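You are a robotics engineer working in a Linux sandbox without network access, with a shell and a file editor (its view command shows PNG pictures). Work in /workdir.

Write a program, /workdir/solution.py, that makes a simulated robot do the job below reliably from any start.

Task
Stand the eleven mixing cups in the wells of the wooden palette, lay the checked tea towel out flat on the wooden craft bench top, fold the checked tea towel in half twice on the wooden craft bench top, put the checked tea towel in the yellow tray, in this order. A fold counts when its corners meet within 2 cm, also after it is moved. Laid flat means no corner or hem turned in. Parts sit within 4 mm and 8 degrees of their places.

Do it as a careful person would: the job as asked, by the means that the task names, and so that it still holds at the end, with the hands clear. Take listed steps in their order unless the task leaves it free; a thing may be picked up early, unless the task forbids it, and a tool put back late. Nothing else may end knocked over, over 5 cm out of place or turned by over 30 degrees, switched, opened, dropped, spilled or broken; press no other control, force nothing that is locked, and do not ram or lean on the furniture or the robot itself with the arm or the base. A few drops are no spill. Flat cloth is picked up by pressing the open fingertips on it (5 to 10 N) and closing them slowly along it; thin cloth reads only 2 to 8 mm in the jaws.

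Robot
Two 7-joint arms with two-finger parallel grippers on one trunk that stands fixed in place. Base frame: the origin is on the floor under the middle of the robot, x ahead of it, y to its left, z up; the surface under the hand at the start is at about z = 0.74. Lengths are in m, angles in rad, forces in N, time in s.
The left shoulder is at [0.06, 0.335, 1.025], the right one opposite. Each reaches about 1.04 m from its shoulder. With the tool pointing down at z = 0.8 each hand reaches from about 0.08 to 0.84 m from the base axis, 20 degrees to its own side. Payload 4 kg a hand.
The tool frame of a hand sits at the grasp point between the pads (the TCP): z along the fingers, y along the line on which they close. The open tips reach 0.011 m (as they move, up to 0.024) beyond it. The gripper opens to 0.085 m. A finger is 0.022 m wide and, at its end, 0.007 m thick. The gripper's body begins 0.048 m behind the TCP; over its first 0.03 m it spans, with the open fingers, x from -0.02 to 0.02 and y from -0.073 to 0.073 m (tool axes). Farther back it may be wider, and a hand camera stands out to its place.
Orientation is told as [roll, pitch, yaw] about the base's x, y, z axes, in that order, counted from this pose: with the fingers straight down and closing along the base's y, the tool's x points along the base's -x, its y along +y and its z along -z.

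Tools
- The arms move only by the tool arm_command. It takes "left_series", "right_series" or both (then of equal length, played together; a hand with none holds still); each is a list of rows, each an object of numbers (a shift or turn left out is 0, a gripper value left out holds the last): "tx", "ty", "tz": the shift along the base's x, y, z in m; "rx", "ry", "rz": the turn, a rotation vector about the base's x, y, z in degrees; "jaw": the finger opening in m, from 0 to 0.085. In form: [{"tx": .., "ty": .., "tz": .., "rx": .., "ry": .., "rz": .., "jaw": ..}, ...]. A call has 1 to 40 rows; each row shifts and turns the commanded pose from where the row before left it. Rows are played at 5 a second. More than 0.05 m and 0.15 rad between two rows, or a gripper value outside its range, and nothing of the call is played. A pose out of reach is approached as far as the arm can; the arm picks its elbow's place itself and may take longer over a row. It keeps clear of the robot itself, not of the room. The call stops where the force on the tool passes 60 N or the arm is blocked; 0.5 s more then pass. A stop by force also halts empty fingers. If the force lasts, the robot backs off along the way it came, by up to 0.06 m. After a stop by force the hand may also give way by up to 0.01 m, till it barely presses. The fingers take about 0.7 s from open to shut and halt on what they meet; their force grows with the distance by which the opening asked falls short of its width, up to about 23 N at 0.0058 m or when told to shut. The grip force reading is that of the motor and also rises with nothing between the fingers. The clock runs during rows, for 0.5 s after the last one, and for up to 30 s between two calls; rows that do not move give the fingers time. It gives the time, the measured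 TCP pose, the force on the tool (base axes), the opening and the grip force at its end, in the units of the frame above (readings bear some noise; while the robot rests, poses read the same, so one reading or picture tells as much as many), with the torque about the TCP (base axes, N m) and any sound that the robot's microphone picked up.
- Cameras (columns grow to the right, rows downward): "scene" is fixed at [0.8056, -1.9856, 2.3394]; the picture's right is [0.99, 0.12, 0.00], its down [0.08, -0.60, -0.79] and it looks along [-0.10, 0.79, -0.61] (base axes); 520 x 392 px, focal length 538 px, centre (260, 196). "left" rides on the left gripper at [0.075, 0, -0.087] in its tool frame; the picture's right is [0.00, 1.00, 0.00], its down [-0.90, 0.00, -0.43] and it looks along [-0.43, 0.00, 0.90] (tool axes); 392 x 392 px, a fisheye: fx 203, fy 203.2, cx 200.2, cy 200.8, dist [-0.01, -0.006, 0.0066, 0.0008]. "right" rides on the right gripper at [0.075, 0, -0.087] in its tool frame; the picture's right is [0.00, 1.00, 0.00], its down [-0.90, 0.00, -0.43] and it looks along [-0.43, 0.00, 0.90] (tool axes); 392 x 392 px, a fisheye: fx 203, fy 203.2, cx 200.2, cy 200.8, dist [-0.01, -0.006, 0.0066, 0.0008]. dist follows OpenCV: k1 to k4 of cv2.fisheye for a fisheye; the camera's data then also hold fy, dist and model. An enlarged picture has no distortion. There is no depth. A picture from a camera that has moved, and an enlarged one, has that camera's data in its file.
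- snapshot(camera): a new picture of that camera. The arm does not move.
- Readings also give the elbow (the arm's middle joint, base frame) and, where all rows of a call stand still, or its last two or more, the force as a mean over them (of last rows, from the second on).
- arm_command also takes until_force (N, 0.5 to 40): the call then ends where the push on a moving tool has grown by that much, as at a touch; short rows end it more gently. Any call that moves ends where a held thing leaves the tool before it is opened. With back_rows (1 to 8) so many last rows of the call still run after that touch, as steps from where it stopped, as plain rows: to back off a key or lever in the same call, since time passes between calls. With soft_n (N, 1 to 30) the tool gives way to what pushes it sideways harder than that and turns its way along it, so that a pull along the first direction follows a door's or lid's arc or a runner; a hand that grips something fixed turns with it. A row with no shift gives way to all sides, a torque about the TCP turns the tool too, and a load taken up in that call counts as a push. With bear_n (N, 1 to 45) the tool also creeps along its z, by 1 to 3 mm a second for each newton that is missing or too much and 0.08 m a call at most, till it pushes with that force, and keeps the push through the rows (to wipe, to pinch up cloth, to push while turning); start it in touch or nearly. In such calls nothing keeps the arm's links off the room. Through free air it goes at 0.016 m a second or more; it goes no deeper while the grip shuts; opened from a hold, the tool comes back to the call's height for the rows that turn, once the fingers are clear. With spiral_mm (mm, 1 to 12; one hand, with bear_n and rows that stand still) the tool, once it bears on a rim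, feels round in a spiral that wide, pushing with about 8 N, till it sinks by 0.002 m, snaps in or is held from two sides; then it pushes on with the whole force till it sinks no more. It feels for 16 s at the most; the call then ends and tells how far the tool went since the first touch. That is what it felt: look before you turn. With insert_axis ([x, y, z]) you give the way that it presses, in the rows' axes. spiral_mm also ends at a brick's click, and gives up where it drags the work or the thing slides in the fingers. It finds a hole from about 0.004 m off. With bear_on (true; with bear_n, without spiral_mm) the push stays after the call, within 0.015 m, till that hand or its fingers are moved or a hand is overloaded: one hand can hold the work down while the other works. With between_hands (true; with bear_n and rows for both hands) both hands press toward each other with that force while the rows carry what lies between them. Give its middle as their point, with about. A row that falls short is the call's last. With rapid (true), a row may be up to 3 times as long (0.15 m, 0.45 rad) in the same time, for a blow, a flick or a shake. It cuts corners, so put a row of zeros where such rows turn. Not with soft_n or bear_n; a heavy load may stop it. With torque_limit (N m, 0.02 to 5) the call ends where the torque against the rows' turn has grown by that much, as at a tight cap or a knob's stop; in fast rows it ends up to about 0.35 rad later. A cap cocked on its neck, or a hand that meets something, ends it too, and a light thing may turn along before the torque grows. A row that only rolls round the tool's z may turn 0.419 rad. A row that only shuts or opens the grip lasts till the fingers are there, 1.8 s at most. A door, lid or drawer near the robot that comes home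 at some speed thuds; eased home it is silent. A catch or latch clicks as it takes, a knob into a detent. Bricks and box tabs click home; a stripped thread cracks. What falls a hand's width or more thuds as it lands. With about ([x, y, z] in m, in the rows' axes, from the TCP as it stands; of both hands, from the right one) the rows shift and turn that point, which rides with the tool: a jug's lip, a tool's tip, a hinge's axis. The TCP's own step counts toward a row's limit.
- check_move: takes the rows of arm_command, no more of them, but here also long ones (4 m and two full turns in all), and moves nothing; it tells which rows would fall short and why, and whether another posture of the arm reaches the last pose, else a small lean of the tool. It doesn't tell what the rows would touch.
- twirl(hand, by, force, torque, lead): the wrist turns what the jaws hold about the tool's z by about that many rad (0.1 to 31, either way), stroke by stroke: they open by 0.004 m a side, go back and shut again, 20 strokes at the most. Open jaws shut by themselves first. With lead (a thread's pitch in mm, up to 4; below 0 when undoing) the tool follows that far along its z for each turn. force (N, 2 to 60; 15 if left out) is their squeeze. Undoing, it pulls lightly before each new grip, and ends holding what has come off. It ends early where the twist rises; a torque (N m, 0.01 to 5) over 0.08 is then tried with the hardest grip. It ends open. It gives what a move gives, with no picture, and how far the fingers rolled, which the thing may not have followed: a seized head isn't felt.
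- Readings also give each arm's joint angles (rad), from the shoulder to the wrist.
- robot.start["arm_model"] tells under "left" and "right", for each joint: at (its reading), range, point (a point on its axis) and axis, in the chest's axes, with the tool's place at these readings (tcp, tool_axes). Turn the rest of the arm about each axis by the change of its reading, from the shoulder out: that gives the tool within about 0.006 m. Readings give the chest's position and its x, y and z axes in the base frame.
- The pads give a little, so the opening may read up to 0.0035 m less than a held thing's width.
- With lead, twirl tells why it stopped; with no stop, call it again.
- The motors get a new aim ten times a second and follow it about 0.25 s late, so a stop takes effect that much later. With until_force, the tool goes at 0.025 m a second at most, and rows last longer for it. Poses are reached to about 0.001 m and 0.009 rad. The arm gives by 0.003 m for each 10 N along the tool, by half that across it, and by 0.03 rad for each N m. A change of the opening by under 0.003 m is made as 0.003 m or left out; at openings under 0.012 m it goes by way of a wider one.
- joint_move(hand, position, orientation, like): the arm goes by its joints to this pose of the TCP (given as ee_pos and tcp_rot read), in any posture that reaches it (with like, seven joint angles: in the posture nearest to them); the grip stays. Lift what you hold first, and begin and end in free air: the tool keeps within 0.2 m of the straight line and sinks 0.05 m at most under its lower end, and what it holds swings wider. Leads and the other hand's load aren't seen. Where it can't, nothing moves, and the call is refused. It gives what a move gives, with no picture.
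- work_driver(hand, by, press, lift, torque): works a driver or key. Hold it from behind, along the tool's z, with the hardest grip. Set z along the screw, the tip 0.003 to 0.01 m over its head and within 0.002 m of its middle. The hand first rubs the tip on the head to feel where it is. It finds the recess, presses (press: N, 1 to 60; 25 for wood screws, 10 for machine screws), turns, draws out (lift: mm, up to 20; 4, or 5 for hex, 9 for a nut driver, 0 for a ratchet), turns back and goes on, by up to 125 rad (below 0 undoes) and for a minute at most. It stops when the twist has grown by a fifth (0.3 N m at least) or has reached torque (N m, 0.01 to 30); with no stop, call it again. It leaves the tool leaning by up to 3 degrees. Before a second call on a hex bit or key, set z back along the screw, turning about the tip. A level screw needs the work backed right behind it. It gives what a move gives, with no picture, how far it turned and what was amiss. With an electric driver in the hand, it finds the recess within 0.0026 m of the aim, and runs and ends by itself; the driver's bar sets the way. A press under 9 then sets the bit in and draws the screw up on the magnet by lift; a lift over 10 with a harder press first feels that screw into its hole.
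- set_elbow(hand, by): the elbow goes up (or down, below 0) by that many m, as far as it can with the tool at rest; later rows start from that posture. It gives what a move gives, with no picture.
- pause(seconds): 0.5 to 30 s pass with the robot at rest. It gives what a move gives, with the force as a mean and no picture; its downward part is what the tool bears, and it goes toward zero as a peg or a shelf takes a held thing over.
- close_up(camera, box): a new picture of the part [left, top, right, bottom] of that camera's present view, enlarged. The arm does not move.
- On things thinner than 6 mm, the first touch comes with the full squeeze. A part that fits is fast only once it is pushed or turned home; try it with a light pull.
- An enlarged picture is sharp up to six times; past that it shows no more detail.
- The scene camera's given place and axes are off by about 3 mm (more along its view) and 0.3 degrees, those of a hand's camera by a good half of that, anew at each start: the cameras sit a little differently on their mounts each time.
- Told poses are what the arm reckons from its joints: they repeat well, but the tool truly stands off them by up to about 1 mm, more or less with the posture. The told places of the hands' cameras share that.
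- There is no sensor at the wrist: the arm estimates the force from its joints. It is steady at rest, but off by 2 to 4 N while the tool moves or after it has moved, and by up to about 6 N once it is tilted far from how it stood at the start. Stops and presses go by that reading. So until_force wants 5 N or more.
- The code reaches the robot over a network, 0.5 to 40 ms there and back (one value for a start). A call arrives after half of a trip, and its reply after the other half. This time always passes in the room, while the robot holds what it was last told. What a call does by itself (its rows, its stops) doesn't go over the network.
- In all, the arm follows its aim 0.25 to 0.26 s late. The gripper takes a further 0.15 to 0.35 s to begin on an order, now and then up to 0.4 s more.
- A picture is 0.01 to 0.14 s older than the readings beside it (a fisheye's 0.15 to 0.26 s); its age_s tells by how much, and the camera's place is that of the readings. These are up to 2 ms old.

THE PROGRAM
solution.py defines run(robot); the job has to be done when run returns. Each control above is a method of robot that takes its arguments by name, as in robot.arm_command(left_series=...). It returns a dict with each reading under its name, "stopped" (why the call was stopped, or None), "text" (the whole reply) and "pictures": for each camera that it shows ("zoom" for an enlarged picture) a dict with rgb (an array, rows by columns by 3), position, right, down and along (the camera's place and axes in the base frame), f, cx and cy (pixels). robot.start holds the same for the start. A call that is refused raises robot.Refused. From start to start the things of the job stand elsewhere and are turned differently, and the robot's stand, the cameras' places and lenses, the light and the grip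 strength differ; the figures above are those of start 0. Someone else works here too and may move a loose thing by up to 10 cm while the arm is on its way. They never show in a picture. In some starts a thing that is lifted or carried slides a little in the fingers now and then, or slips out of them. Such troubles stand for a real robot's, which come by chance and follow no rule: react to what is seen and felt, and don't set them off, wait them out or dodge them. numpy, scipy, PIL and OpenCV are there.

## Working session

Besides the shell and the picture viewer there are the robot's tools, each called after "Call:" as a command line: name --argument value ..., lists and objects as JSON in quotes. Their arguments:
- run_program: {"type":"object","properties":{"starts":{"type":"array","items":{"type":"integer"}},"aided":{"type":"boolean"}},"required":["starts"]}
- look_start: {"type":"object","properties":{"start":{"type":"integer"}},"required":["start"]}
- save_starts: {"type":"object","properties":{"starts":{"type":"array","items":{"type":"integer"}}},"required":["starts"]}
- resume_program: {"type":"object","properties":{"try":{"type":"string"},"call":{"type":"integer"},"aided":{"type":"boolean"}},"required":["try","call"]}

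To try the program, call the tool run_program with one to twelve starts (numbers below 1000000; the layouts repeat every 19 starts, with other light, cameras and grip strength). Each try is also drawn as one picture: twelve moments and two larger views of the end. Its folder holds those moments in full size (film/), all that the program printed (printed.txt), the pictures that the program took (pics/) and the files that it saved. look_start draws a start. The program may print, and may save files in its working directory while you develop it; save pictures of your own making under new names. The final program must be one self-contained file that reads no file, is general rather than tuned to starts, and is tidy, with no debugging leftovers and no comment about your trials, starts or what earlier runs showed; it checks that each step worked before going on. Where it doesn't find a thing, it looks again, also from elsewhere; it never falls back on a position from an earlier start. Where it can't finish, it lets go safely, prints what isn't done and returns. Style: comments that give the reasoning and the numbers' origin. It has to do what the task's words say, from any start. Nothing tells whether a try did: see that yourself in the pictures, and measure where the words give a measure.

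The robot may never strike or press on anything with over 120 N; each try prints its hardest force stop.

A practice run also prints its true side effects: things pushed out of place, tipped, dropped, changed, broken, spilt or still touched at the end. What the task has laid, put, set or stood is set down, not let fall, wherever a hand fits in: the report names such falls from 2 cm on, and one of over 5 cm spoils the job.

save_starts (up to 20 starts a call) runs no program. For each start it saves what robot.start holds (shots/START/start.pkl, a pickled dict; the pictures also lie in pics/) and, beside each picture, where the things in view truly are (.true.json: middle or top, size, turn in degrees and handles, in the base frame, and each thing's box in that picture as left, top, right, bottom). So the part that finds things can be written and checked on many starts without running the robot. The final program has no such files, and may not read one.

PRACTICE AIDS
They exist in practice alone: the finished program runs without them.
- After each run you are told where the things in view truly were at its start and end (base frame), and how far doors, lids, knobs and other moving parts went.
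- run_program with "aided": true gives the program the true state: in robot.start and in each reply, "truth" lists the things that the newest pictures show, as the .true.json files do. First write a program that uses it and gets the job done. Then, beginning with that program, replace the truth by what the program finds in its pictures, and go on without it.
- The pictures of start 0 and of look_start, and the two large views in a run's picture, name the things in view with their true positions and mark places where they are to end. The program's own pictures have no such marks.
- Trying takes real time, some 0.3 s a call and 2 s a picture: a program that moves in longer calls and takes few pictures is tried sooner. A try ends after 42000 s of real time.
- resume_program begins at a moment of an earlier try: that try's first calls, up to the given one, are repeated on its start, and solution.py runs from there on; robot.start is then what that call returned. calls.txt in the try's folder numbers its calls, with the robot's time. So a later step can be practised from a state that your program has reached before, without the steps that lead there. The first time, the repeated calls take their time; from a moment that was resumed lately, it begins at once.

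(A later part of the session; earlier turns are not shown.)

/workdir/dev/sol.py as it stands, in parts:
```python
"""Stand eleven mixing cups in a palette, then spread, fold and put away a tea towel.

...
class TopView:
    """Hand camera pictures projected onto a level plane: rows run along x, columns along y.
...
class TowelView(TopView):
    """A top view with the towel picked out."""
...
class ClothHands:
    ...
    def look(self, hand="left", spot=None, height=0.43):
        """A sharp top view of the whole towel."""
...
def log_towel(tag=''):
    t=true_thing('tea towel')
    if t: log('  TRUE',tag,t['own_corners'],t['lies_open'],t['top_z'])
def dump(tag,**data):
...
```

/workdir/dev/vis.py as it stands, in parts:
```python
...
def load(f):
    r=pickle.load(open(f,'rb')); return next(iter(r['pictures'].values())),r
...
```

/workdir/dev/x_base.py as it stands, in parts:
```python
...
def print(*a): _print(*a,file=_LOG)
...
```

View /workdir/view/m.jpg

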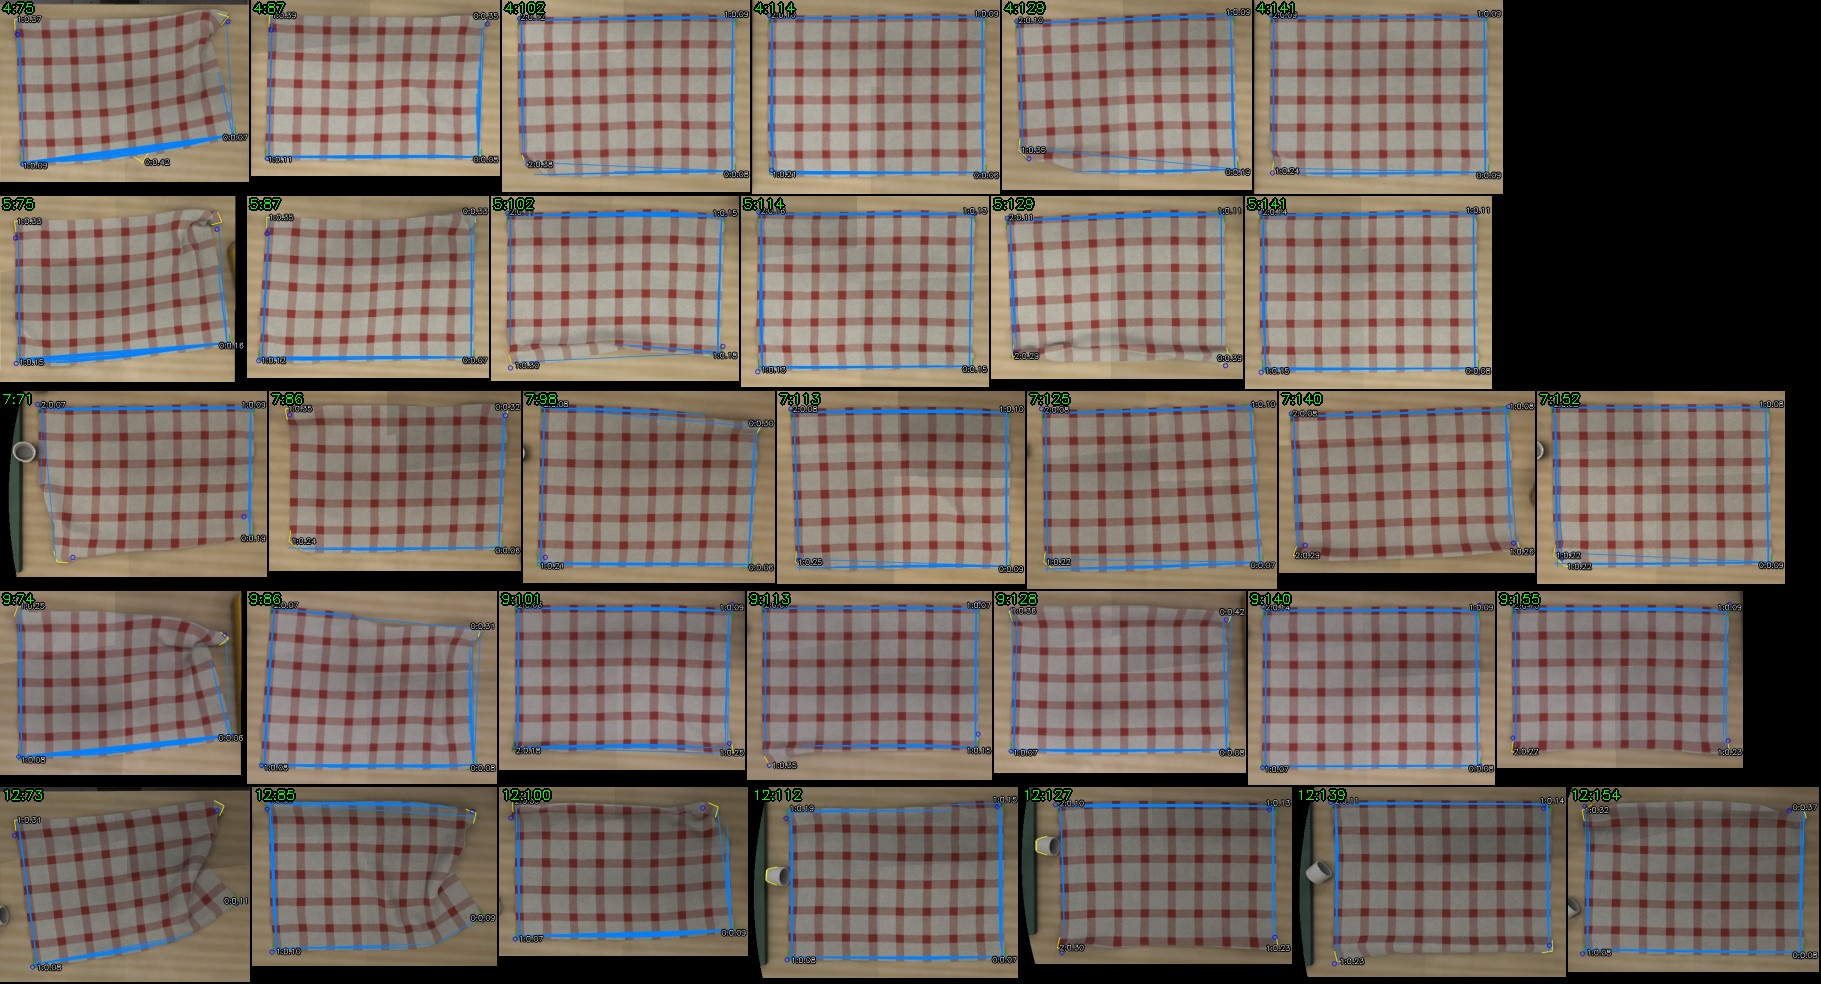

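```bash
cd /workdir && cat src/p6*.py; cat dev/t_corner.py; cat src/p2*.py
```

```text
# ----------------------------------------------------------------------------------------
# Seeing the towel
#
# It measures 8 x 6 checks. A pink stripe runs along two sides of every check, and stripes
# are red where they cross. So one corner has a stripe along both its hems, the opposite
# one along neither, and the other two along one hem each.
# ----------------------------------------------------------------------------------------

CHECK, STRIPE = 0.0488, 0.0145
TOWEL_LENGTH, TOWEL_WIDTH = 8 * CHECK, 6 * CHECK
TOWEL_DIAGONAL = np.hypot(TOWEL_LENGTH, TOWEL_WIDTH)
CLOTH_Z = BENCH_Z + 0.002
# The pattern's misfit is 0.06 to 0.13 at a flat corner and up to 0.2 at a wavy one. Where a
# fold only looks like a corner, it is 0.22 or more.
FLAT_MISFIT, REAL_MISFIT = 0.14, 0.21


def stripe_at(distance):
    """1 on a stripe and 0 off it, at this distance from a striped hem; blurred like a picture."""
    off_middle = np.abs(wrap(distance - STRIPE / 2, period=CHECK))
    return np.clip(0.5 + (STRIPE / 2 - off_middle) / 0.004, 0.0, 1.0)


@dataclass
class Corner:
    """A point that juts out of the towel's outline."""
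    point: np.ndarray
    hems: np.ndarray  # unit vectors along its two sides
    stripes: tuple    # for each, 1 if it sets out across a stripe, and -1 if across white
    misfit: float     # how unlike a real, flat corner it looks

    @property
    def real(self):
        return self.misfit < REAL_MISFIT

    @property
    def inward(self):
        return unit(self.hems.sum(axis=0))

    def facing(self, point):
        """The same corner, with that hem first which leads towards a point."""
        order = 1 if (self.hems[0] - self.hems[1]) @ (point - self.point) > 0 else -1
        return Corner(self.point, self.hems[::order], self.stripes[::order], self.misfit)


@dataclass
class Hem:
    """A stretch of hem by which the towel can be lifted."""
    ends: tuple  # as corners that face each other; the first one is real
    length: float

    @property
    def flat(self):
        return self.ends[1].real


class TowelView(TopView):
    """A top view with the towel picked out."""

    def __init__(self, pictures, low, high, edge_x, z=CLOTH_Z):
        super().__init__(pictures, low, high, z, 0.001)
        usable = self.seen & (self.xy[..., 0] > edge_x)
        usable &= self.brightness > np.median(self.brightness[usable]) - 0.95  # no grippers
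        # Wood is no more red than yellow; the squares are by 0.8, or by 0.5 when blurred.
        squares = opened(usable & (self.redness - self.yellowness > 0.35), 2)
        if self.area(squares) < STRIPE ** 2:
            raise Trouble("the towel is not in sight")
        # The cloth next to the red squares shows what its colours are in this light.
        beside = usable & (cv2.dilate(squares.astype(np.uint8), disc(12)) > 0)
        beside &= ~squares
        cloth_level = np.percentile(self.yellowness[beside], 35)
        paleness = np.clip((cloth_level + 0.16 - self.yellowness) / 0.12, 0.0, 1.0)
        pale = usable & (paleness > 0.5)
        pale &= self.redness > np.percentile(self.redness[beside & pale], 15) - 0.17  # not green
        pale = opened(pale | squares, 2)
        self.cloth = ndimage.binary_fill_holes(largest_part(closed(pale, 2), squares))
        self.bare = usable & (paleness < 0.5)
        self.cover = cv2.GaussianBlur(np.float32(~self.bare | self.cloth), (0, 0), 1.5)
        # 0 for white, 1 for pink and 2 for red: the number of stripes at each place.
        white = np.percentile(self.redness[self.cloth], 25)
        self.stripes = np.interp(self.redness - white, [0.0, 0.165, 0.8], [0, 1, 2])
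        self.edge = self.outline(self.cloth)
        self.centre = self.xy[self.cloth].mean(axis=0)

    @cached_property
    def corners(self):
        """The sharp points of the outline, those most like a real corner first."""
        edge = ndimage.gaussian_filter1d(self.edge, 2.0, axis=0, mode="wrap")
        ahead, behind = np.roll(edge, -18, axis=0) - edge, np.roll(edge, 18, axis=0) - edge
        angles = np.degrees(np.arctan2(cross(ahead.T, behind.T), (ahead * behind).sum(axis=1)))
        angles %= 360
        sharpest = angles == ndimage.minimum_filter1d(angles, 25, mode="wrap")
        sharpest &= self.sample(ndimage.distance_transform_edt(self.seen), edge) > 6
        found = [self.match_corner(edge[i], bearing(ahead[i]), bearing(ahead[i]) + angles[i])
                 for i in np.flatnonzero(sharpest & (angles < max(135, angles.min() + 15)))]
        return sorted(found, key=lambda corner: corner.misfit)

    def match_pattern(self, guess, u, v, depth, phase=0.0):
        """Fit a patch of the pattern, and any bare bench beside it, near a guess. Its points
        lie u and v along the guess's hems, and `depth` inside the cloth's edge."""
        on_cloth, by_hem = depth > 0.002, (depth < 0.01) & (u + v < 0.045) & (depth.min() < 0)
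        cover = np.clip(0.5 + depth[by_hem] / 0.004, 0.0, 1.0)
        pattern = stripe_at(guess.stripes[0] * (u + phase)) + stripe_at(guess.stripes[1] * v)

        def placed(fit):
            hems = direction([bearing(hem) for hem in guess.hems] + fit[2:4]).T
            return guess.point + fit[:2], hems

        def misfits(fit):
            point, hems = placed(fit)
            xy = point + (np.stack([u, v], axis=1) * (1 + fit[4:])) @ hems
            return np.concatenate([
                (self.sample(self.stripes, xy) - pattern)[on_cloth] / np.sqrt(on_cloth.sum()),
                (self.sample(self.cover, xy[by_hem]) - cover) / np.sqrt(2 * by_hem.sum() + 1),
                # Cloth shears and wrinkles a little, but hardly stretches.
                [0.4 * hems[0] @ hems[1], *fit[4:]]])

        best = least_squares(misfits, np.zeros(6), x_scale=[0.002, 0.002, 4, 4, 0.05, 0.05],
                             max_nfev=20, ftol=1e-3)
        return Corner(*placed(best.x), guess.stripes, float(np.linalg.norm(best.fun)))

    def match_corner(self, point, first, second):
        """The kind of corner that best fits a point of the outline whose sides run at these
        bearings."""
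        u, v = np.mgrid[-0.009:0.075:0.003, -0.009:0.075:0.003]
        u, v = u[u + v < 0.105], v[u + v < 0.105]
        square = direction((first + second) / 2 + np.array([-45, 45])).T
        corner = min((self.match_pattern(Corner(point, square, stripes, 0), u, v, np.minimum(u, v))
                      for stripes in itertools.product((1, -1), repeat=2)),
                     key=lambda match: match.misfit)
        if not corner.real:
            corner.point, corner.hems = point, direction([first, second]).T
        return corner

    def follow_hem(self, corner):
        """Follow a real corner's first hem, half a check at a time, as far as the pattern fits,
        and yield the stretches that end beside the bare bench. If nothing lies across the hem,
        the one to the crumpled tip at its other end comes last."""
        u, v = (grid.ravel() for grid in np.mgrid[-0.058:-0.003:0.003, 0.003:0.058:0.003])
        length, stride = 1.5 * CHECK, CHECK / 2
        end = replace(corner, point=corner.point + length * corner.hems[0])
        while length < TOWEL_LENGTH - stride / 2:
            guess = replace(end, point=end.point + stride * end.hems[0])
            match = self.match_pattern(guess, u, v, v, length + stride)
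            if match.misfit > 0.3 or np.linalg.norm(match.point - guess.point) > 0.008:
                break
            end, length = match, length + stride
            if end.real and self.is_bare(end.point - [[0.005, 0.01], [0.03, 0.01]] @ end.hems):
                yield Hem((corner, replace(end, hems=end.hems * [[-1], [1]])), length)
        for tip in self.corners:
            chord = tip.point - corner.point
            distance = np.linalg.norm(chord)
            if not tip.real and length < distance < TOWEL_LENGTH + 0.02 \
                    and chord @ corner.hems[0] > distance * np.cos(np.radians(14)):
                beside = np.linspace(corner.point, tip.point, 10) - 0.02 * corner.hems[1]
                if length > 0.6 * distance or self.is_bare(beside):
                    yield Hem((corner, tip), distance)

    def is_bare(self, points):
        return self.sample(self.cover, points).mean() < 0.25

    @cached_property
    def hems(self):
        """The best first: a whole hem, else the longest; a crumpled end counts against it."""
        def merit(hem):
            end = hem.ends[1]
            whole = hem.flat and self.is_bare(end.point + [[-0.01, 0.01], [-0.01, 0.03]] @ end.hems)
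            return hem.length + CHECK * (hem.flat + 2 * whole)

        found = [hem for corner in self.corners if corner.real for along in corner.hems
                 for hem in self.follow_hem(corner.facing(corner.point + along))]
        return sorted(found, key=merit, reverse=True)
import sys,glob,pickle,time,os; sys.path.insert(0,'/workdir/dev')
import sol,cv2,numpy as np
from sol import *
from flow import flow
items=[]
def show(tag,view,lines=(),texts=()):
    im=view.rgb[...,::-1].copy(); px=lambda p: np.round((np.asarray(p)[...,:2]-view.low)[...,::-1]/view.cell).astype(np.int32)
    for pts,col in lines: cv2.polylines(im,[px(pts)],False,col,2,cv2.LINE_AA)
    im=cv2.resize(im,None,fx=K,fy=K,interpolation=cv2.INTER_AREA)
    for p,s in list(texts)+[(view.low+[0.012/K,0],tag)]:
        for col,th in(((0,0,0),3),((255,255,255),1)): cv2.putText(im,s,tuple(int(v) for v in np.minimum(px(p)*K+2,[im.shape[1]-7*len(s),im.shape[0]-3])),0,0.38,col,th)
    items.append(im)
sol.show=show; sol.log=lambda *a:None; K=float(sys.argv[1])
for f in sys.argv[2:]:
    d=pickle.load(open(f,'rb')); DEV['truth']=d['truth']; t=time.time()
    v=TowelView(d['pictures'],d['low'],d['high'],d['edge_x']); sol.dump=lambda *a,**k:None
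    sol.dev_towel(v,None,Lane(0,0,0),f.split('start')[1].replace('/d',':')[:6])
print('last took',time.time()-t); flow(items)
# ----------------------------------------------------------------------------------------
# Cameras and top views
# ----------------------------------------------------------------------------------------

def camera_coordinates(picture, points):
    offset = np.asarray(points, float) - picture["position"]
    return offset @ picture["right"], offset @ picture["down"], offset @ picture["along"]


def project(picture, points):
    """Pixel (column, row) of points in the base frame."""
    x, y, z = camera_coordinates(picture, points)
    if picture.get("model") == "fisheye":
        radius = np.hypot(x, y) + 1e-12
        angle = np.arctan2(radius, z)
        scale = angle * np.polyval([*picture["dist"][::-1], 1.0], angle ** 2) / radius
    else:
        scale = 1.0 / np.maximum(z, 1e-6)
    return np.stack([picture["cx"] + picture["f"] * x * scale,
                     picture["cy"] + picture.get("fy", picture["f"]) * y * scale], axis=-1)


def colours(rgb, blur=0.8):
    """Redness log(R/G), yellowness log(G/B) and log brightness. Ratios are the same in sun
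    and shade, and a camera's colour cast only adds a constant to them."""
    logs = np.log(cv2.GaussianBlur(rgb.astype(np.float32), (0, 0), blur) + 4.0)
    return logs[..., 0] - logs[..., 1], logs[..., 1] - logs[..., 2], logs.max(axis=-1)


def disc(radius):
    size = 2 * max(1, round(radius)) + 1
    return cv2.getStructuringElement(cv2.MORPH_ELLIPSE, (size, size))


def opened(mask, radius):
    return cv2.morphologyEx(mask.astype(np.uint8), cv2.MORPH_OPEN, disc(radius)) > 0


def closed(mask, radius):
    return cv2.morphologyEx(mask.astype(np.uint8), cv2.MORPH_CLOSE, disc(radius)) > 0


def largest_part(mask, weight=None):
    """The connected part of a mask that is biggest, or that holds most of `weight`."""
    labels, count = ndimage.label(mask)
    sizes = ndimage.sum(mask if weight is None else weight, labels, range(1, count + 1))
    return labels == 1 + np.argmax(sizes) if count else mask


class TopView:
    """Hand camera pictures projected onto a level plane: rows run along x, columns along y.
    Where pictures overlap, the later one wins."""

    def __init__(self, pictures, low, high, z, cell):
        self.low, self.z, self.cell = np.asarray(low, float), z, cell
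        self.eye = np.asarray(pictures[-1]["position"])
        axes = [np.arange(a, b, cell) for a, b in zip(low, high)]
        self.xy = np.stack(np.meshgrid(*axes, indexing="ij"), axis=-1)
        points = at_height(self.xy, z)
        self.rgb = np.zeros(points.shape, np.uint8)
        self.seen = np.zeros(points.shape[:2], bool)
        for picture in pictures:
            pixels = project(picture, points).astype(np.float32)
            x, y, along = camera_coordinates(picture, points)
            # The hand's own fingers begin 7 degrees below the lens axis, and the fisheye's
            # image circle ends 59 degrees from it.
            good = (y < 0.12 * along) & (np.hypot(x, y) < 1.65 * along)
            good &= np.all((pixels >= 0) & (pixels <= picture["rgb"].shape[0] - 1), axis=-1)
            self.rgb[good] = cv2.remap(picture["rgb"], pixels, None, cv2.INTER_LINEAR)[good]
            self.seen |= good
        self.redness, self.yellowness, self.brightness = colours(self.rgb)

    def sample(self, layer, xy):
        """A layer's values at points of the plane."""
        index = np.moveaxis((np.asarray(xy) - self.low) / self.cell, -1, 0)
        return ndimage.map_coordinates(layer, index, output=float, order=1, mode="nearest")

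    def outline(self, mask):
        """The longest outline in a mask, counter-clockwise, a point for each cell."""
        contours, _ = cv2.findContours(mask.astype(np.uint8), cv2.RETR_EXTERNAL,
                                       cv2.CHAIN_APPROX_NONE)
        return self.low + self.cell * max(contours, key=len)[:, 0, ::-1]

    def area(self, mask):
        return np.count_nonzero(mask) * self.cell ** 2


class Eyes:
    """The hand cameras."""

    def __init__(self, arms):
        self.arms = arms
        self.mount_error = {hand: np.zeros(3) for hand in HANDS}  # in the tool frame
        self.last = {}  # each camera's last snapshot, and the pose that it was taken at
        for hand in HANDS:
            self.snapshot(hand)

    def corrected(self, hand, picture):
        error = tool_axes(self.arms.pose(hand)) @ self.mount_error[hand]
        return dict(picture, position=np.asarray(picture["position"]) - error)

    def snapshot(self, hand):
        picture = self.corrected(hand, self.arms.call("snapshot", camera=hand)["pictures"][hand])
        self.last[hand] = picture, self.arms.pose(hand)
        return picture

    def close_up(self, hand, low, high, z):
        """An enlarged picture of a level rectangle. The camera rides on the tool, so any
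        earlier snapshot tells where in the present view that lies."""
        (picture, then), now = self.last[hand], self.arms.pose(hand)
        corners = at_height(list(itertools.product(*zip(low, high))), z)
        in_tool = (corners - now[:3]) @ tool_axes(now)
        pixels = project(picture, then[:3] + in_tool @ tool_axes(then).T)
        size = picture["rgb"].shape[0]
        first = np.clip(pixels.min(axis=0), 0, size - 20)
        last = np.clip(pixels.max(axis=0), first + 20, size)
        reply = self.arms.call("close_up", camera=hand, box=[*first.tolist(), *last.tolist()])
        return self.corrected(hand, reply["pictures"]["zoom"])

    def tiles(self, hand, low, high, z, count=2):
        """Close-ups that cover a level rectangle in count x count parts."""
        size = np.subtract(high, low) / count
        return [self.close_up(hand, low + size * tile, low + size * tile + size, z)
                for tile in itertools.product(range(count), repeat=2)]


def viewing_pose(hand, xy, height, heading=0.0):
    """The pose with the camera this high above a point of the bench. With the fingers down
    it sees 31 degrees to either side along the heading, and far more across it."""
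    return reaching_pose(hand, at_height(xy, BENCH_Z + height), heading, CAMERA_IN_TOOL)


def resting_pose(hand, heading=0.0):
    """Out of the other hand's way and sight."""
    return tool_pose([0.42, 0.42 * SIDE[hand], 1.03], heading)
```

```bash
cd /workdir && cat > /tmp/z.py <<'E'
import sys,glob,pickle; sys.path.insert(0,'/workdir/dev')
import sol,cv2,numpy as np
from sol import *
from flow import flow
items=[]
for f in sorted(glob.glob('runs/010_start*/d*_towel.pkl')):
    d=pickle.load(open(f,'rb')); t=[t for t in d['truth'] if 'tea towel' in t['name']]
    if not t or t[0]['lies_open']<0.975: continue
    t=t[0]; v=TowelView(d['pictures'],d['low'],d['high'],d['edge_x'])
    C=np.array(t['own_corners'])
    row=[]
    for c in C:
        tv=TopView(d['pictures'],c[:2]-0.04,c[:2]+0.04,0.742,0.0004)
        im=tv.rgb[:200,:200,::-1].copy(); cv2.circle(im,(100,100),3,(255,0,0),1)
        k=min(v.corners,key=lambda k:np.linalg.norm(k.point-c[:2]))
        cv2.putText(im,f"{f.split('start')[1][:7]} {k.misfit:.2f} z{c[2]}",(2,12),0,0.4,(0,0,0),1); row.append(im)
    items.append(np.hstack(row))
print(len(items))
while len(items)%2: items.append(items[0]*0)
cv2.imwrite('view/m.jpg',np.vstack([np.hstack(items[i:i+2]) for i in range(0,len(items),2)]))
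E
python3 /tmp/z.py
```

```text
19
```

View /workdir/view/m.jpg

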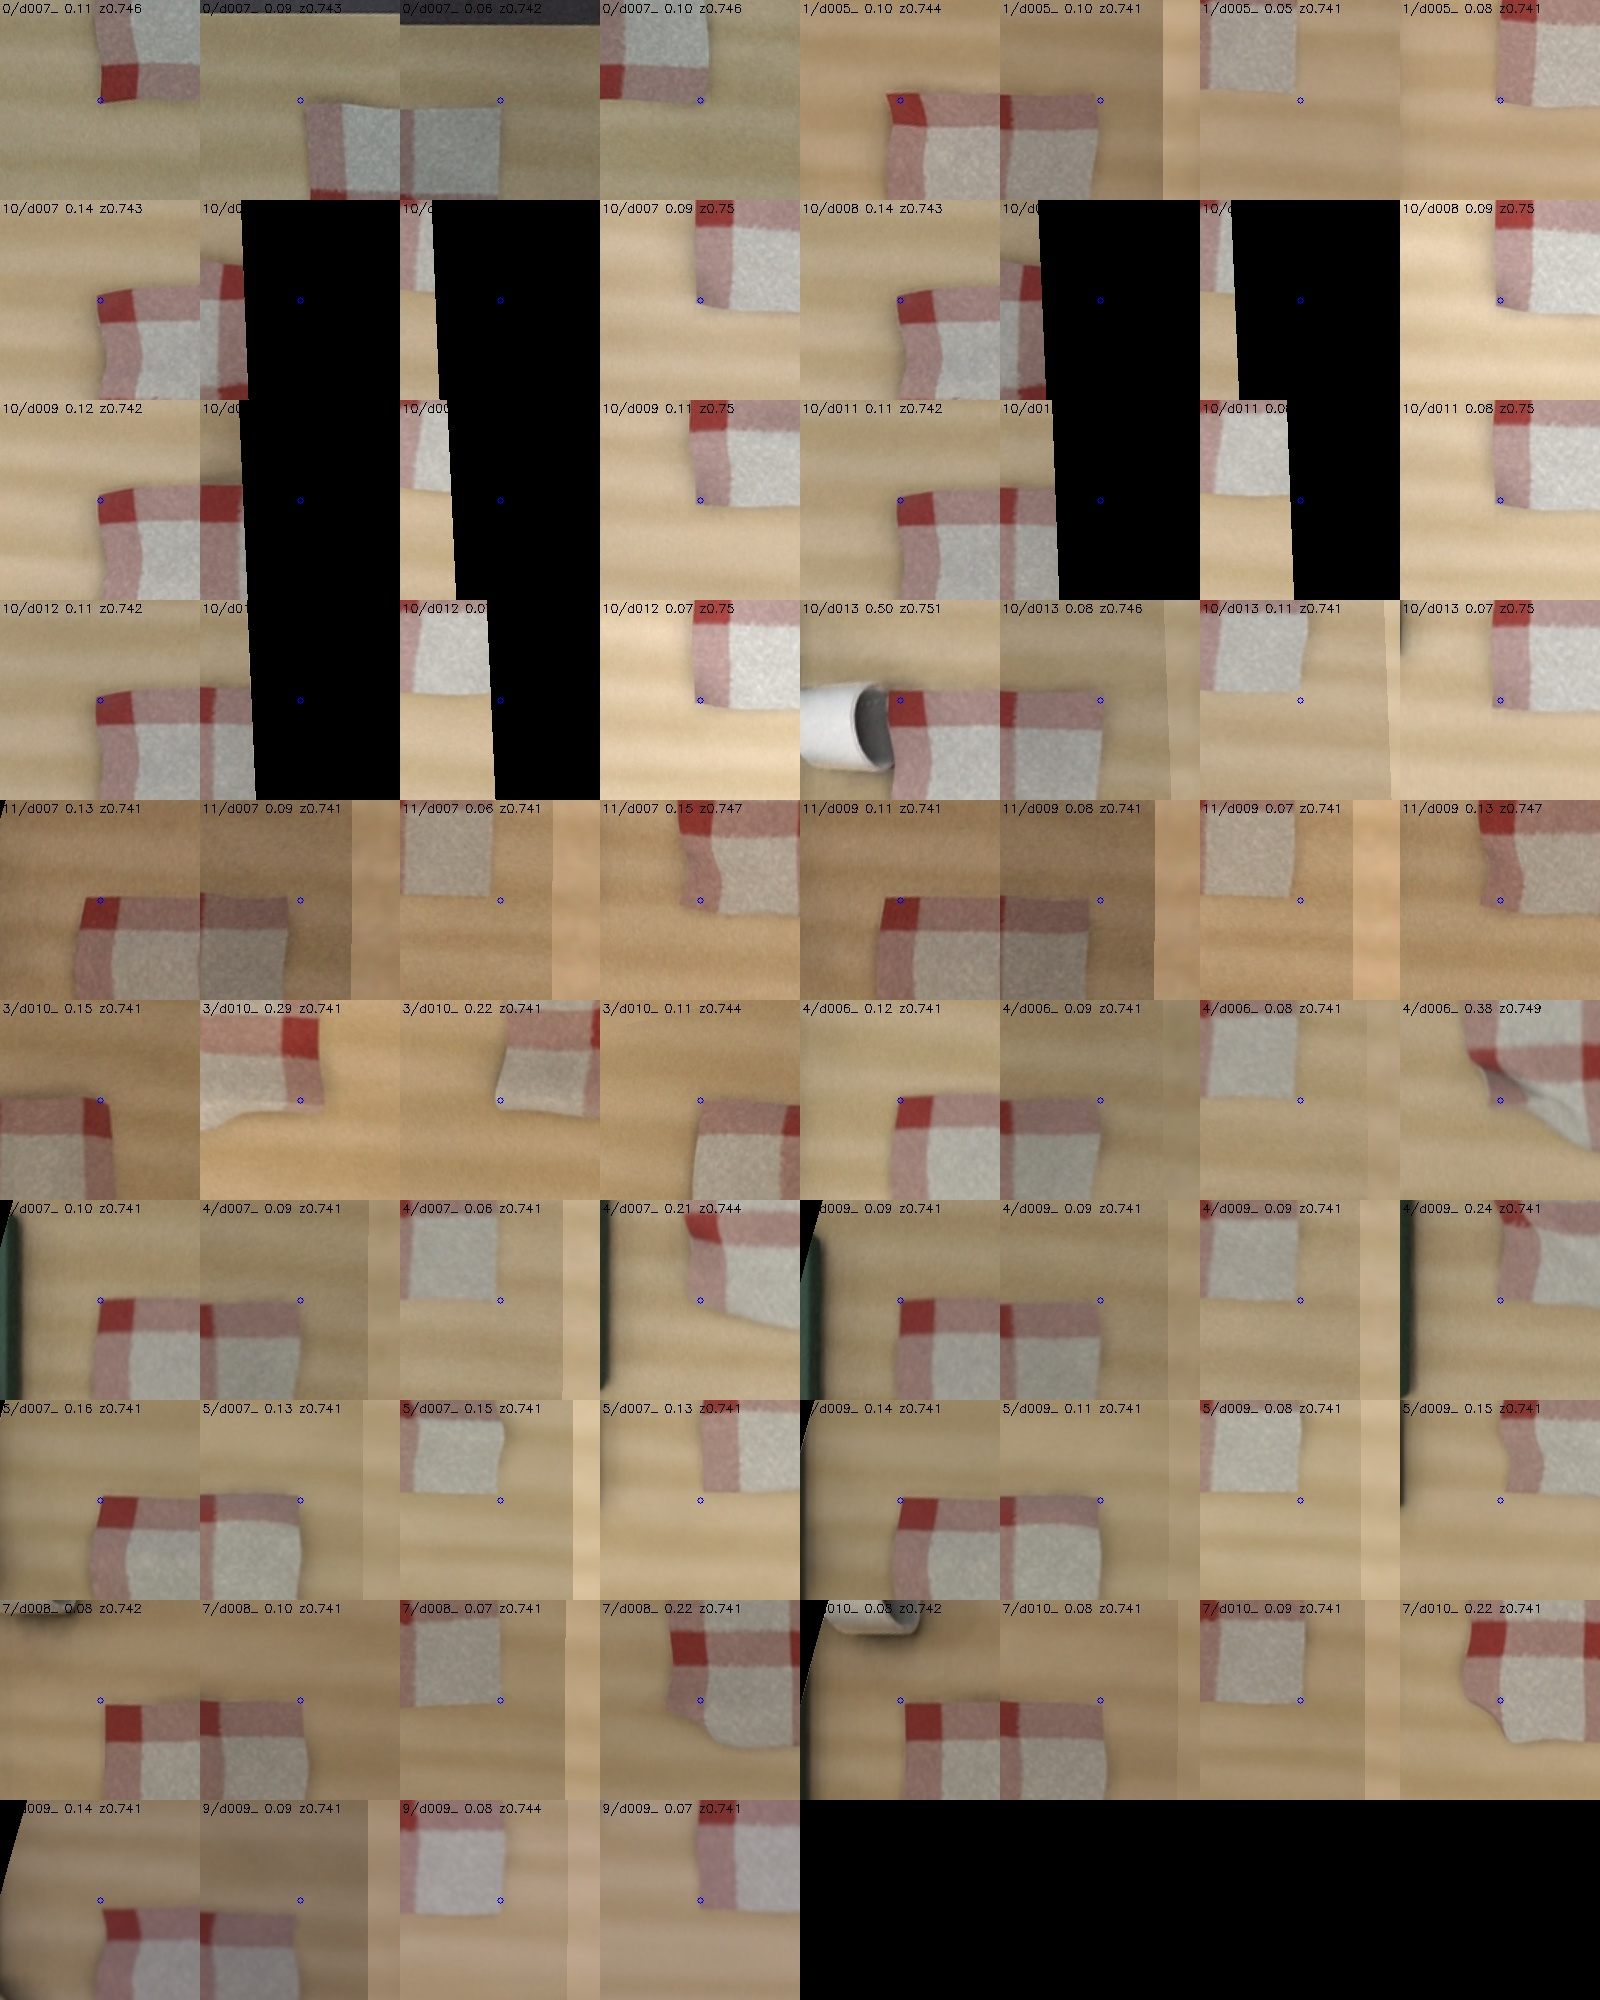

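```bash
cd /workdir
cat src/p0*.py src/p1*.py src/p3*.py
```

```text
"""Stand eleven mixing cups in a palette, then spread, fold and put away a tea towel.

Everything is found with the two hand cameras: the scene camera stands somewhere else at
each start and may see next to nothing. Their pictures are projected onto level planes of
known height, which gives metric top views without any depth.

Lengths are in m, forces in N and angles in degrees, unless a comment says otherwise.
"""
import itertools
from dataclasses import dataclass, replace
from functools import cached_property

import cv2
import numpy as np
from scipy import ndimage
from scipy.optimize import least_squares, minimize
from scipy.spatial.transform import Rotation

HANDS = ("left", "right")
SIDE = {"left": 1, "right": -1}
OTHER = {"left": "right", "right": "left"}
UP = np.array([0.0, 0.0, 1.0])
BENCH_Z = 0.74  # from the robot's data sheet


class Trouble(Exception):
    """A step did not go as planned; the caller may look again and retry."""


class Slipped(Trouble):
    """What a hand held has left its fingers."""


def unit(vector):
    vector = np.asarray(vector, float)
    return vector / max(np.linalg.norm(vector), 1e-12)


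def direction(angle):
    """The level unit vector at this angle from the base's x."""
    return np.array([np.cos(np.radians(angle)), np.sin(np.radians(angle))])


def bearing(vector):
    return float(np.degrees(np.arctan2(vector[1], vector[0])))


def wrap(angle, about=0.0, period=360.0):
    """The equivalent of an angle that lies nearest to `about`."""
    return about + (angle - about + period / 2) % period - period / 2


def cross(a, b):
    return a[0] * b[1] - a[1] * b[0]


def at_height(xy, z):
    xy = np.asarray(xy, float)[..., :2]
    return np.concatenate([xy, np.full(xy.shape[:-1] + (1,), z)], axis=-1)


def climb(score, start, steps):
    """The parameters near `start` at which a score is highest; `steps` are the first strides."""
    simplex = np.vstack([np.zeros(len(steps)), np.eye(len(steps))])
    best = minimize(lambda x: -score(start + x * steps), simplex[0], method="Nelder-Mead",
                    options={"initial_simplex": simplex, "xatol": 0.03, "fatol": 1.0})
    return start + best.x * steps
# ----------------------------------------------------------------------------------------
# Arms
#
# A pose is [x, y, z, heading, lean about x, lean about y] of the TCP. With no lean the
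# fingers point down, the camera sits towards the heading and the jaws close across it.
# The heading is never wrapped, so a path cannot wind the wrist the wrong way round.
# ----------------------------------------------------------------------------------------

SHOULDER = {hand: np.array([0.06, 0.335 * SIDE[hand], 1.025]) for hand in HANDS}
UPPER_ARM, FOREARM, WRIST_TO_TCP = 0.421, 0.314, 0.310  # between the arm model's joints
WRIST_SPANS = 0.265, 0.722  # shoulder to wrist; the elbow's range allows 0.244 to 0.735
FINGER_WIDTH, FINGER_THICKNESS, JAW_MAX = 0.022, 0.007, 0.085
CAMERA_IN_TOOL = np.array([0.075, 0.0, -0.087])
ROW_KEYS = ("tx", "ty", "tz", "rx", "ry", "rz")
ROW_SHIFT, ROW_TURN, CALL_ROWS = 0.04, 8.3, 40  # inside arm_command's limits


def tip_length(opening):
    """How far the fingertips reach beyond the TCP: they swing on an arc, fitted to the
    data sheet's 0.024 m when shut and 0.011 m when open."""
    return 0.024 - 0.055 + np.sqrt(0.055 ** 2 - (opening / 2 - 0.007) ** 2)


def tool_axes(pose):
    lean = Rotation.from_rotvec([pose[4], pose[5], 0.0], degrees=True)
    turn = Rotation.from_euler("z", pose[3], degrees=True)
    return (lean * turn).as_matrix() @ np.diag([1.0, -1.0, -1.0])


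def tool_pose(point, heading, lean=0.0, towards=None, offset=(0.0, 0.0, 0.0)):
    """The pose that puts `offset` (tool frame) at `point`, with the fingers swung by `lean`
    from straight down towards a bearing (by default the heading)."""
    x, y = lean * direction(heading if towards is None else towards)
    pose = np.array([0.0, 0.0, 0.0, heading, y, -x])
    pose[:3] = np.asarray(point, float) - tool_axes(pose) @ np.asarray(offset, float)
    return pose


def shifted(pose, x=0.0, y=0.0, z=0.0):
    return pose + np.array([x, y, z, 0.0, 0.0, 0.0])


def azimuth(hand, point):
    """The heading at which the last joint is in the middle of its range."""
    return bearing(np.asarray(point)[:2] - SHOULDER[hand][:2])


def wrist_offset(hand, pose):
    return pose[:3] - WRIST_TO_TCP * tool_axes(pose)[:, 2] - SHOULDER[hand]


def elbow_offset(wrist):
    """Where the elbow is when it points upward; both as seen from the shoulder."""
    span, along = np.linalg.norm(wrist), unit(wrist)
    cosine = min((UPPER_ARM ** 2 + span ** 2 - FOREARM ** 2) / (2 * UPPER_ARM * span), 1.0)
    return UPPER_ARM * (cosine * along + np.sqrt(1 - cosine ** 2) * unit(UP - along[2] * along))


def in_reach(hand, pose):
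    """Whether the arm, elbow up, holds this pose with its joints short of their ends."""
    wrist = wrist_offset(hand, pose)
    bend = np.arccos(np.clip(unit(wrist - elbow_offset(wrist)) @ tool_axes(pose)[:, 2], -1, 1))
    return WRIST_SPANS[0] < np.linalg.norm(wrist) < WRIST_SPANS[1] and bend < 1.9  # of 2.04 rad


def clearance(poses):
    """The gap between the two arms, whose own guard lets the cameras touch. Each arm is a
    chain of balls of 0.045 m radius; the one for the camera reaches 0.095 m from the axis."""
    balls = []
    for hand, pose in poses.items():
        wrist = wrist_offset(hand, pose)
        palm, camera = pose[:3] + [[0.0, 0.0, -0.05], [0.05, 0.0, -0.1]] @ tool_axes(pose).T
        joints = [palm, SHOULDER[hand] + wrist, SHOULDER[hand] + elbow_offset(wrist), SHOULDER[hand]]
        balls.append(np.vstack([camera, *(np.linspace(a, b, 12) for a, b in zip(joints, joints[1:]))]))
    return np.linalg.norm(balls[0][:, None] - balls[1], axis=-1).min() - 2 * 0.045


def drawn_in(hand, pose):
    """The nearest pose that the elbow's range allows: the straight way between two poses in
    reach may leave it."""
    wrist = wrist_offset(hand, pose)
    return shifted(pose, *(unit(wrist) * np.clip(np.linalg.norm(wrist), *WRIST_SPANS) - wrist))


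def reaching_pose(hand, point, heading, offset):
    """A pose in free air, leaning away from the shoulder no more than the reach demands."""
    for lean in sorted(range(-40, 65, 5), key=abs):
        pose = tool_pose(point, heading, lean, azimuth(hand, point), offset)
        if in_reach(hand, pose):
            return pose
    raise Trouble(f"the {hand} hand cannot reach {np.round(point, 2)}")


class Arms:
    """Absolute moves on top of arm_command's relative rows."""

    def __init__(self, robot):
        self.robot = robot
        self.readings = robot.start
        self.aim = {}      # the commanded pose, which the robot does not tell
        self.samples = {}  # how many readings that estimate rests on
        if "t" not in self.readings: self.readings = robot.pause(seconds=0.5)  # DEV
        for hand in HANDS:
            self.resync(hand, 0.0)

    def call(self, control, **arguments):
        try:
            reply = getattr(self.robot, control)(**arguments)
        except self.robot.Refused as refusal:
            raise Trouble(f"{control} was refused: {refusal}") from refusal
        if "t" in reply:
            self.readings = reply
        dev_call(control, arguments, reply)  # DEV
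        return reply

    def opening(self, hand):
        return self.readings[f"{hand}_gripper_width"]

    def force(self, hand):
        return np.array(self.readings[f"{hand}_wrist_force"])

    def pose(self, hand, near_heading=None):
        """The measured pose."""
        told = Rotation.from_euler("xyz", self.readings[f"{hand}_tcp_rot"])
        up = told.apply([0.0, 0.0, 1.0])
        lean = unit([-up[1], up[0], 0.0]) * np.arccos(np.clip(up[2], -1.0, 1.0))
        heading = bearing((Rotation.from_rotvec(-lean) * told).apply([-1.0, 0.0, 0.0]))
        heading = wrap(heading, self.aim[hand][3] if near_heading is None else near_heading)
        return np.array([*self.readings[f"{hand}_ee_pos"], heading, *np.degrees(lean[:2])])

    def resync(self, hand, near_heading=None):
        self.aim[hand] = self.pose(hand, near_heading)
        self.samples[hand] = 0

    def rows(self, paths, shift, turn):
        """Rows through the hands' waypoints, in step, and the pose that each row aims at."""
        aims = {hand: [self.aim[hand]] for hand in paths}
        for waypoints in zip(*(np.atleast_2d(path) for path in paths.values())):
            legs = [goal - aims[hand][-1] for hand, goal in zip(paths, waypoints)]
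            need = max(max(np.linalg.norm(leg[:3]) / shift,
                           (abs(leg[3]) + np.linalg.norm(leg[4:])) / turn) for leg in legs)
            for hand, goal in zip(paths, waypoints):
                poses = np.linspace(aims[hand][-1], goal, int(need) + 2)[1:]
                aims[hand].extend(drawn_in(hand, pose) for pose in poses)
        rows = {hand: [] for hand in paths}
        for hand, poses in aims.items():
            for a, b in zip(poses, poses[1:]):
                swing = Rotation.from_matrix(tool_axes(b) @ tool_axes(a).T)
                values = [*(b - a)[:3], *swing.as_rotvec(degrees=True)]
                rows[hand].append(dict(zip(ROW_KEYS, map(float, values))))
        return rows, aims

    def can_move(self, paths):
        rows, _ = self.rows(paths, 0.3, 45.0)
        reply = self.call("check_move", **{f"{hand}_series": rows[hand] for hand in paths})
        return not any("would fall short" in key for key in reply)

    def move(self, paths, jaw=None, step=ROW_SHIFT, rapid=False, **options):
        """Take each hand through its waypoints. Returns False if until_force ended the
        move, and raises Trouble if anything else kept a hand from arriving."""
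        if rapid:  # quick, yet the arms settle within the call
            rows, aims = self.rows(paths, 2.5 * step, 2.5 * ROW_TURN)
            options["rapid"] = True
        else:
            rows, aims = self.rows(paths, step, ROW_TURN)
        for hand in paths:
            width = jaw.get(hand) if isinstance(jaw, dict) else jaw
            if width is not None:
                rows[hand][0]["jaw"] = float(width)
        for first in range(0, len(next(iter(rows.values()))), CALL_ROWS):
            part = {f"{hand}_series": rows[hand][first:first + CALL_ROWS] for hand in paths}
            reply = self.call("arm_command", **part, **options)
            why = reply["stopped"] or next((f"{key}: {reply[key]}" for key in reply
                                            if "out of reach" in key), None)
            if why:
                for hand in paths:
                    passed = np.array(aims[hand][first:first + CALL_ROWS + 1])[:, 3]
                    self.resync(hand, (passed.min() + passed.max()) / 2)
                if "as much as was asked" in why:
                    return False
                raise (Slipped if "left the tool" in why else Trouble)(why)
        for hand in paths:
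            if "bear_n" in options:  # the tool has crept off the path
                self.samples[hand] = 0
            # Readings scatter by 1 mm about the commanded pose, so they are averaged.
            goal = aims[hand][-1]
            self.samples[hand] = min(self.samples[hand] + 1, 6)
            self.aim[hand] = goal + (self.pose(hand, goal[3]) - goal) / self.samples[hand]
        return True

    def shift(self, hands, x=0.0, y=0.0, z=0.0, **options):
        return self.move({hand: shifted(self.aim[hand], x, y, z) for hand in hands}, **options)

    def set_jaws(self, hands, *widths, **options):
        """One standing row for each of the widths."""
        rows = [{"jaw": float(width)} for width in widths]
        reply = self.call("arm_command", **{f"{hand}_series": rows for hand in hands}, **options)
        if options or reply["stopped"]:
            for hand in hands:
                self.resync(hand)

    def wait(self, seconds):
        self.call("pause", seconds=seconds)

    def go_home(self, hand):
        """Into a known posture, elbow up and every rolling joint near the middle of its
        range: the arms may start with the wrist wound almost to either of its ends."""
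        self.call("joint_move", hand=hand, position=[0.42, 0.335 * SIDE[hand], 1.08],
                  orientation=[0.0, 0.0, np.pi], like=[0.0, 0.2, 0.0, 1.6, 0.0, 1.3, 0.0])
        self.resync(hand, 0.0)
# ----------------------------------------------------------------------------------------
# The bench, the green board and the tray. Their sizes are measured, their places are not
# known beforehand.
# ----------------------------------------------------------------------------------------

BOARD_SIZE, BOARD_Z = (0.35, 0.27), BENCH_Z + 0.011
TRAY_SIZE, TRAY_FLOOR_Z, TRAY_RIM_Z = (0.27, 0.22), BENCH_Z + 0.004, BENCH_Z + 0.024


@dataclass
class Rectangle:
    centre: np.ndarray
    angle: float  # of the long side
    size: tuple

    @classmethod
    def around(cls, points):
        centre, size, angle = cv2.minAreaRect(np.asarray(points, np.float32) * 1000)
        if size[0] < size[1]:
            size, angle = size[::-1], angle + 90
        return cls(np.array(centre) / 1000, wrap(angle, period=180), tuple(np.array(size) / 1000))

    @property
    def axes(self):
        return np.array([direction(self.angle), direction(self.angle + 90)])

    @property
    def corners(self):
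        signs = np.array([[-1, -1], [1, -1], [1, 1], [-1, 1]])
        return self.centre + (signs * self.size / 2) @ self.axes

    def outside(self, xy):
        """How far points lie beyond the sides; negative inside."""
        local = (np.asarray(xy)[..., :2] - self.centre) @ self.axes.T
        return np.max(np.abs(local) - np.array(self.size) / 2, axis=-1)


def green_mask(view):
    """The board has a redness of -0.3, everything else on the bench one above -0.05."""
    return opened(view.seen & (view.redness < -0.12) & (view.yellowness > 0.03), 1)


def board_mask(view):
    return largest_part(closed(green_mask(view), 0.02 / view.cell))


def tray_mask(view):
    """The tray's yellowness is above 0.7, that of the woods below 0.55."""
    return largest_part(opened(view.seen & (view.yellowness > 0.62) & (view.redness < 0.4), 2))


def find_rectangle(eyes, hand, name, mask_of, size, z, near=None):
    """Find a coloured rectangle of known size: look, move over what shows of it and look
    again until it shows whole. Where nothing shows, the hand searches its side of the bench."""
    side = SIDE[hand]
    search = [(0.48, 0.33 * side), (0.48, 0.05 * side), (0.62, 0.33 * side), (0.40, 0.45 * side)]
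    spot = search.pop(0) if near is None else near
    for _ in range(8):
        eyes.arms.move({hand: viewing_pose(hand, spot, 0.43)}, jaw=JAW_MAX, rapid=True)
        view = TopView([eyes.snapshot(hand)], np.subtract(spot, (0.3, 0.45)),
                       np.add(spot, (0.3, 0.45)), z, 0.0015)
        mask = mask_of(view)
        if view.area(mask) > 0.1 * size[0] * size[1]:
            found = Rectangle.around(view.outline(mask))
            log(name, found)  # DEV
            whole = np.abs(np.subtract(found.size, size)).max() < 0.02
            if whole and np.linalg.norm(found.centre - spot) < 0.06:
                return Rectangle(found.centre, found.angle, size), view
            if np.linalg.norm(found.centre - spot) > 0.01:
                spot = found.centre
                continue
        if not search:
            break
        spot = search.pop(0)
    raise Trouble(f"the {name} was not found")


def find_board(eyes, near=None):
    return find_rectangle(eyes, "right", "green board", board_mask, BOARD_SIZE, BOARD_Z, near)


def find_tray(eyes, near=None):
    return find_rectangle(eyes, "left", "yellow tray", tray_mask, TRAY_SIZE, TRAY_RIM_Z, near)


def wood_extent(view):
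    """The least x and the greatest y of the bench top in a view; the floor and the walls
    beyond its edges are grey, with a yellowness 0.2 below the wood's."""
    warm = view.seen & (view.yellowness > 0.15) & (view.redness > 0.05)
    wood = warm & (view.yellowness > np.percentile(view.yellowness[warm], 30) - 0.09)
    xy = view.xy[opened(wood, 0.006 / view.cell)]
    xy = view.eye[:2] + (xy - view.eye[:2]) * (view.eye[2] - BENCH_Z) / (view.eye[2] - view.z)
    return np.percentile(xy[:, 0], 0.5), np.percentile(xy[:, 1], 99.8)


def slide_tray(eyes, tray, goal):
    """Take the tray by the middle of its right-hand wall, slide its centre to `goal` and
    return where it is then seen."""
    arms = eyes.arms
    for _ in range(3):
        if np.linalg.norm(tray.centre - goal) < 0.012:
            return tray
        heading = wrap(tray.angle, period=90)
        half = tray.size[1 if abs(heading - tray.angle) < 45 else 0] / 2
        wall = tray.centre - (half - 0.002) * direction(heading + 90)  # the wall is 3 mm thick
        grip = tool_pose(at_height(wall, TRAY_FLOOR_Z + 0.006), heading,
                         offset=(0, 0, tip_length(0)))
        arms.move({"left": shifted(grip, z=0.07)}, jaw=0.03, rapid=True)
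        # The tray may have been moved meanwhile: yellow must begin right at the wall.
        view = TopView([eyes.snapshot("left")], wall - 0.08, wall + 0.08, TRAY_RIM_Z, 0.002)
        wrong = view.seen & (tray_mask(view) != (tray.outside(view.xy) < 0))
        if view.area(wrong) < 0.1 * view.area(view.seen):
            arms.move({"left": shifted(grip, z=0.02)})
            if arms.move({"left": grip}, until_force=8):
                arms.set_jaws(["left"], 0, 0, 0)
                if 0.001 < arms.opening("left") < 0.006:
                    arms.shift(["left"], *(goal - tray.centre), step=0.02)
                arms.set_jaws(["left"], 0.025)
        arms.shift(["left"], z=0.07)
        tray, _ = find_tray(eyes, goal)
    raise Trouble("the tray did not slide to where it should")
```

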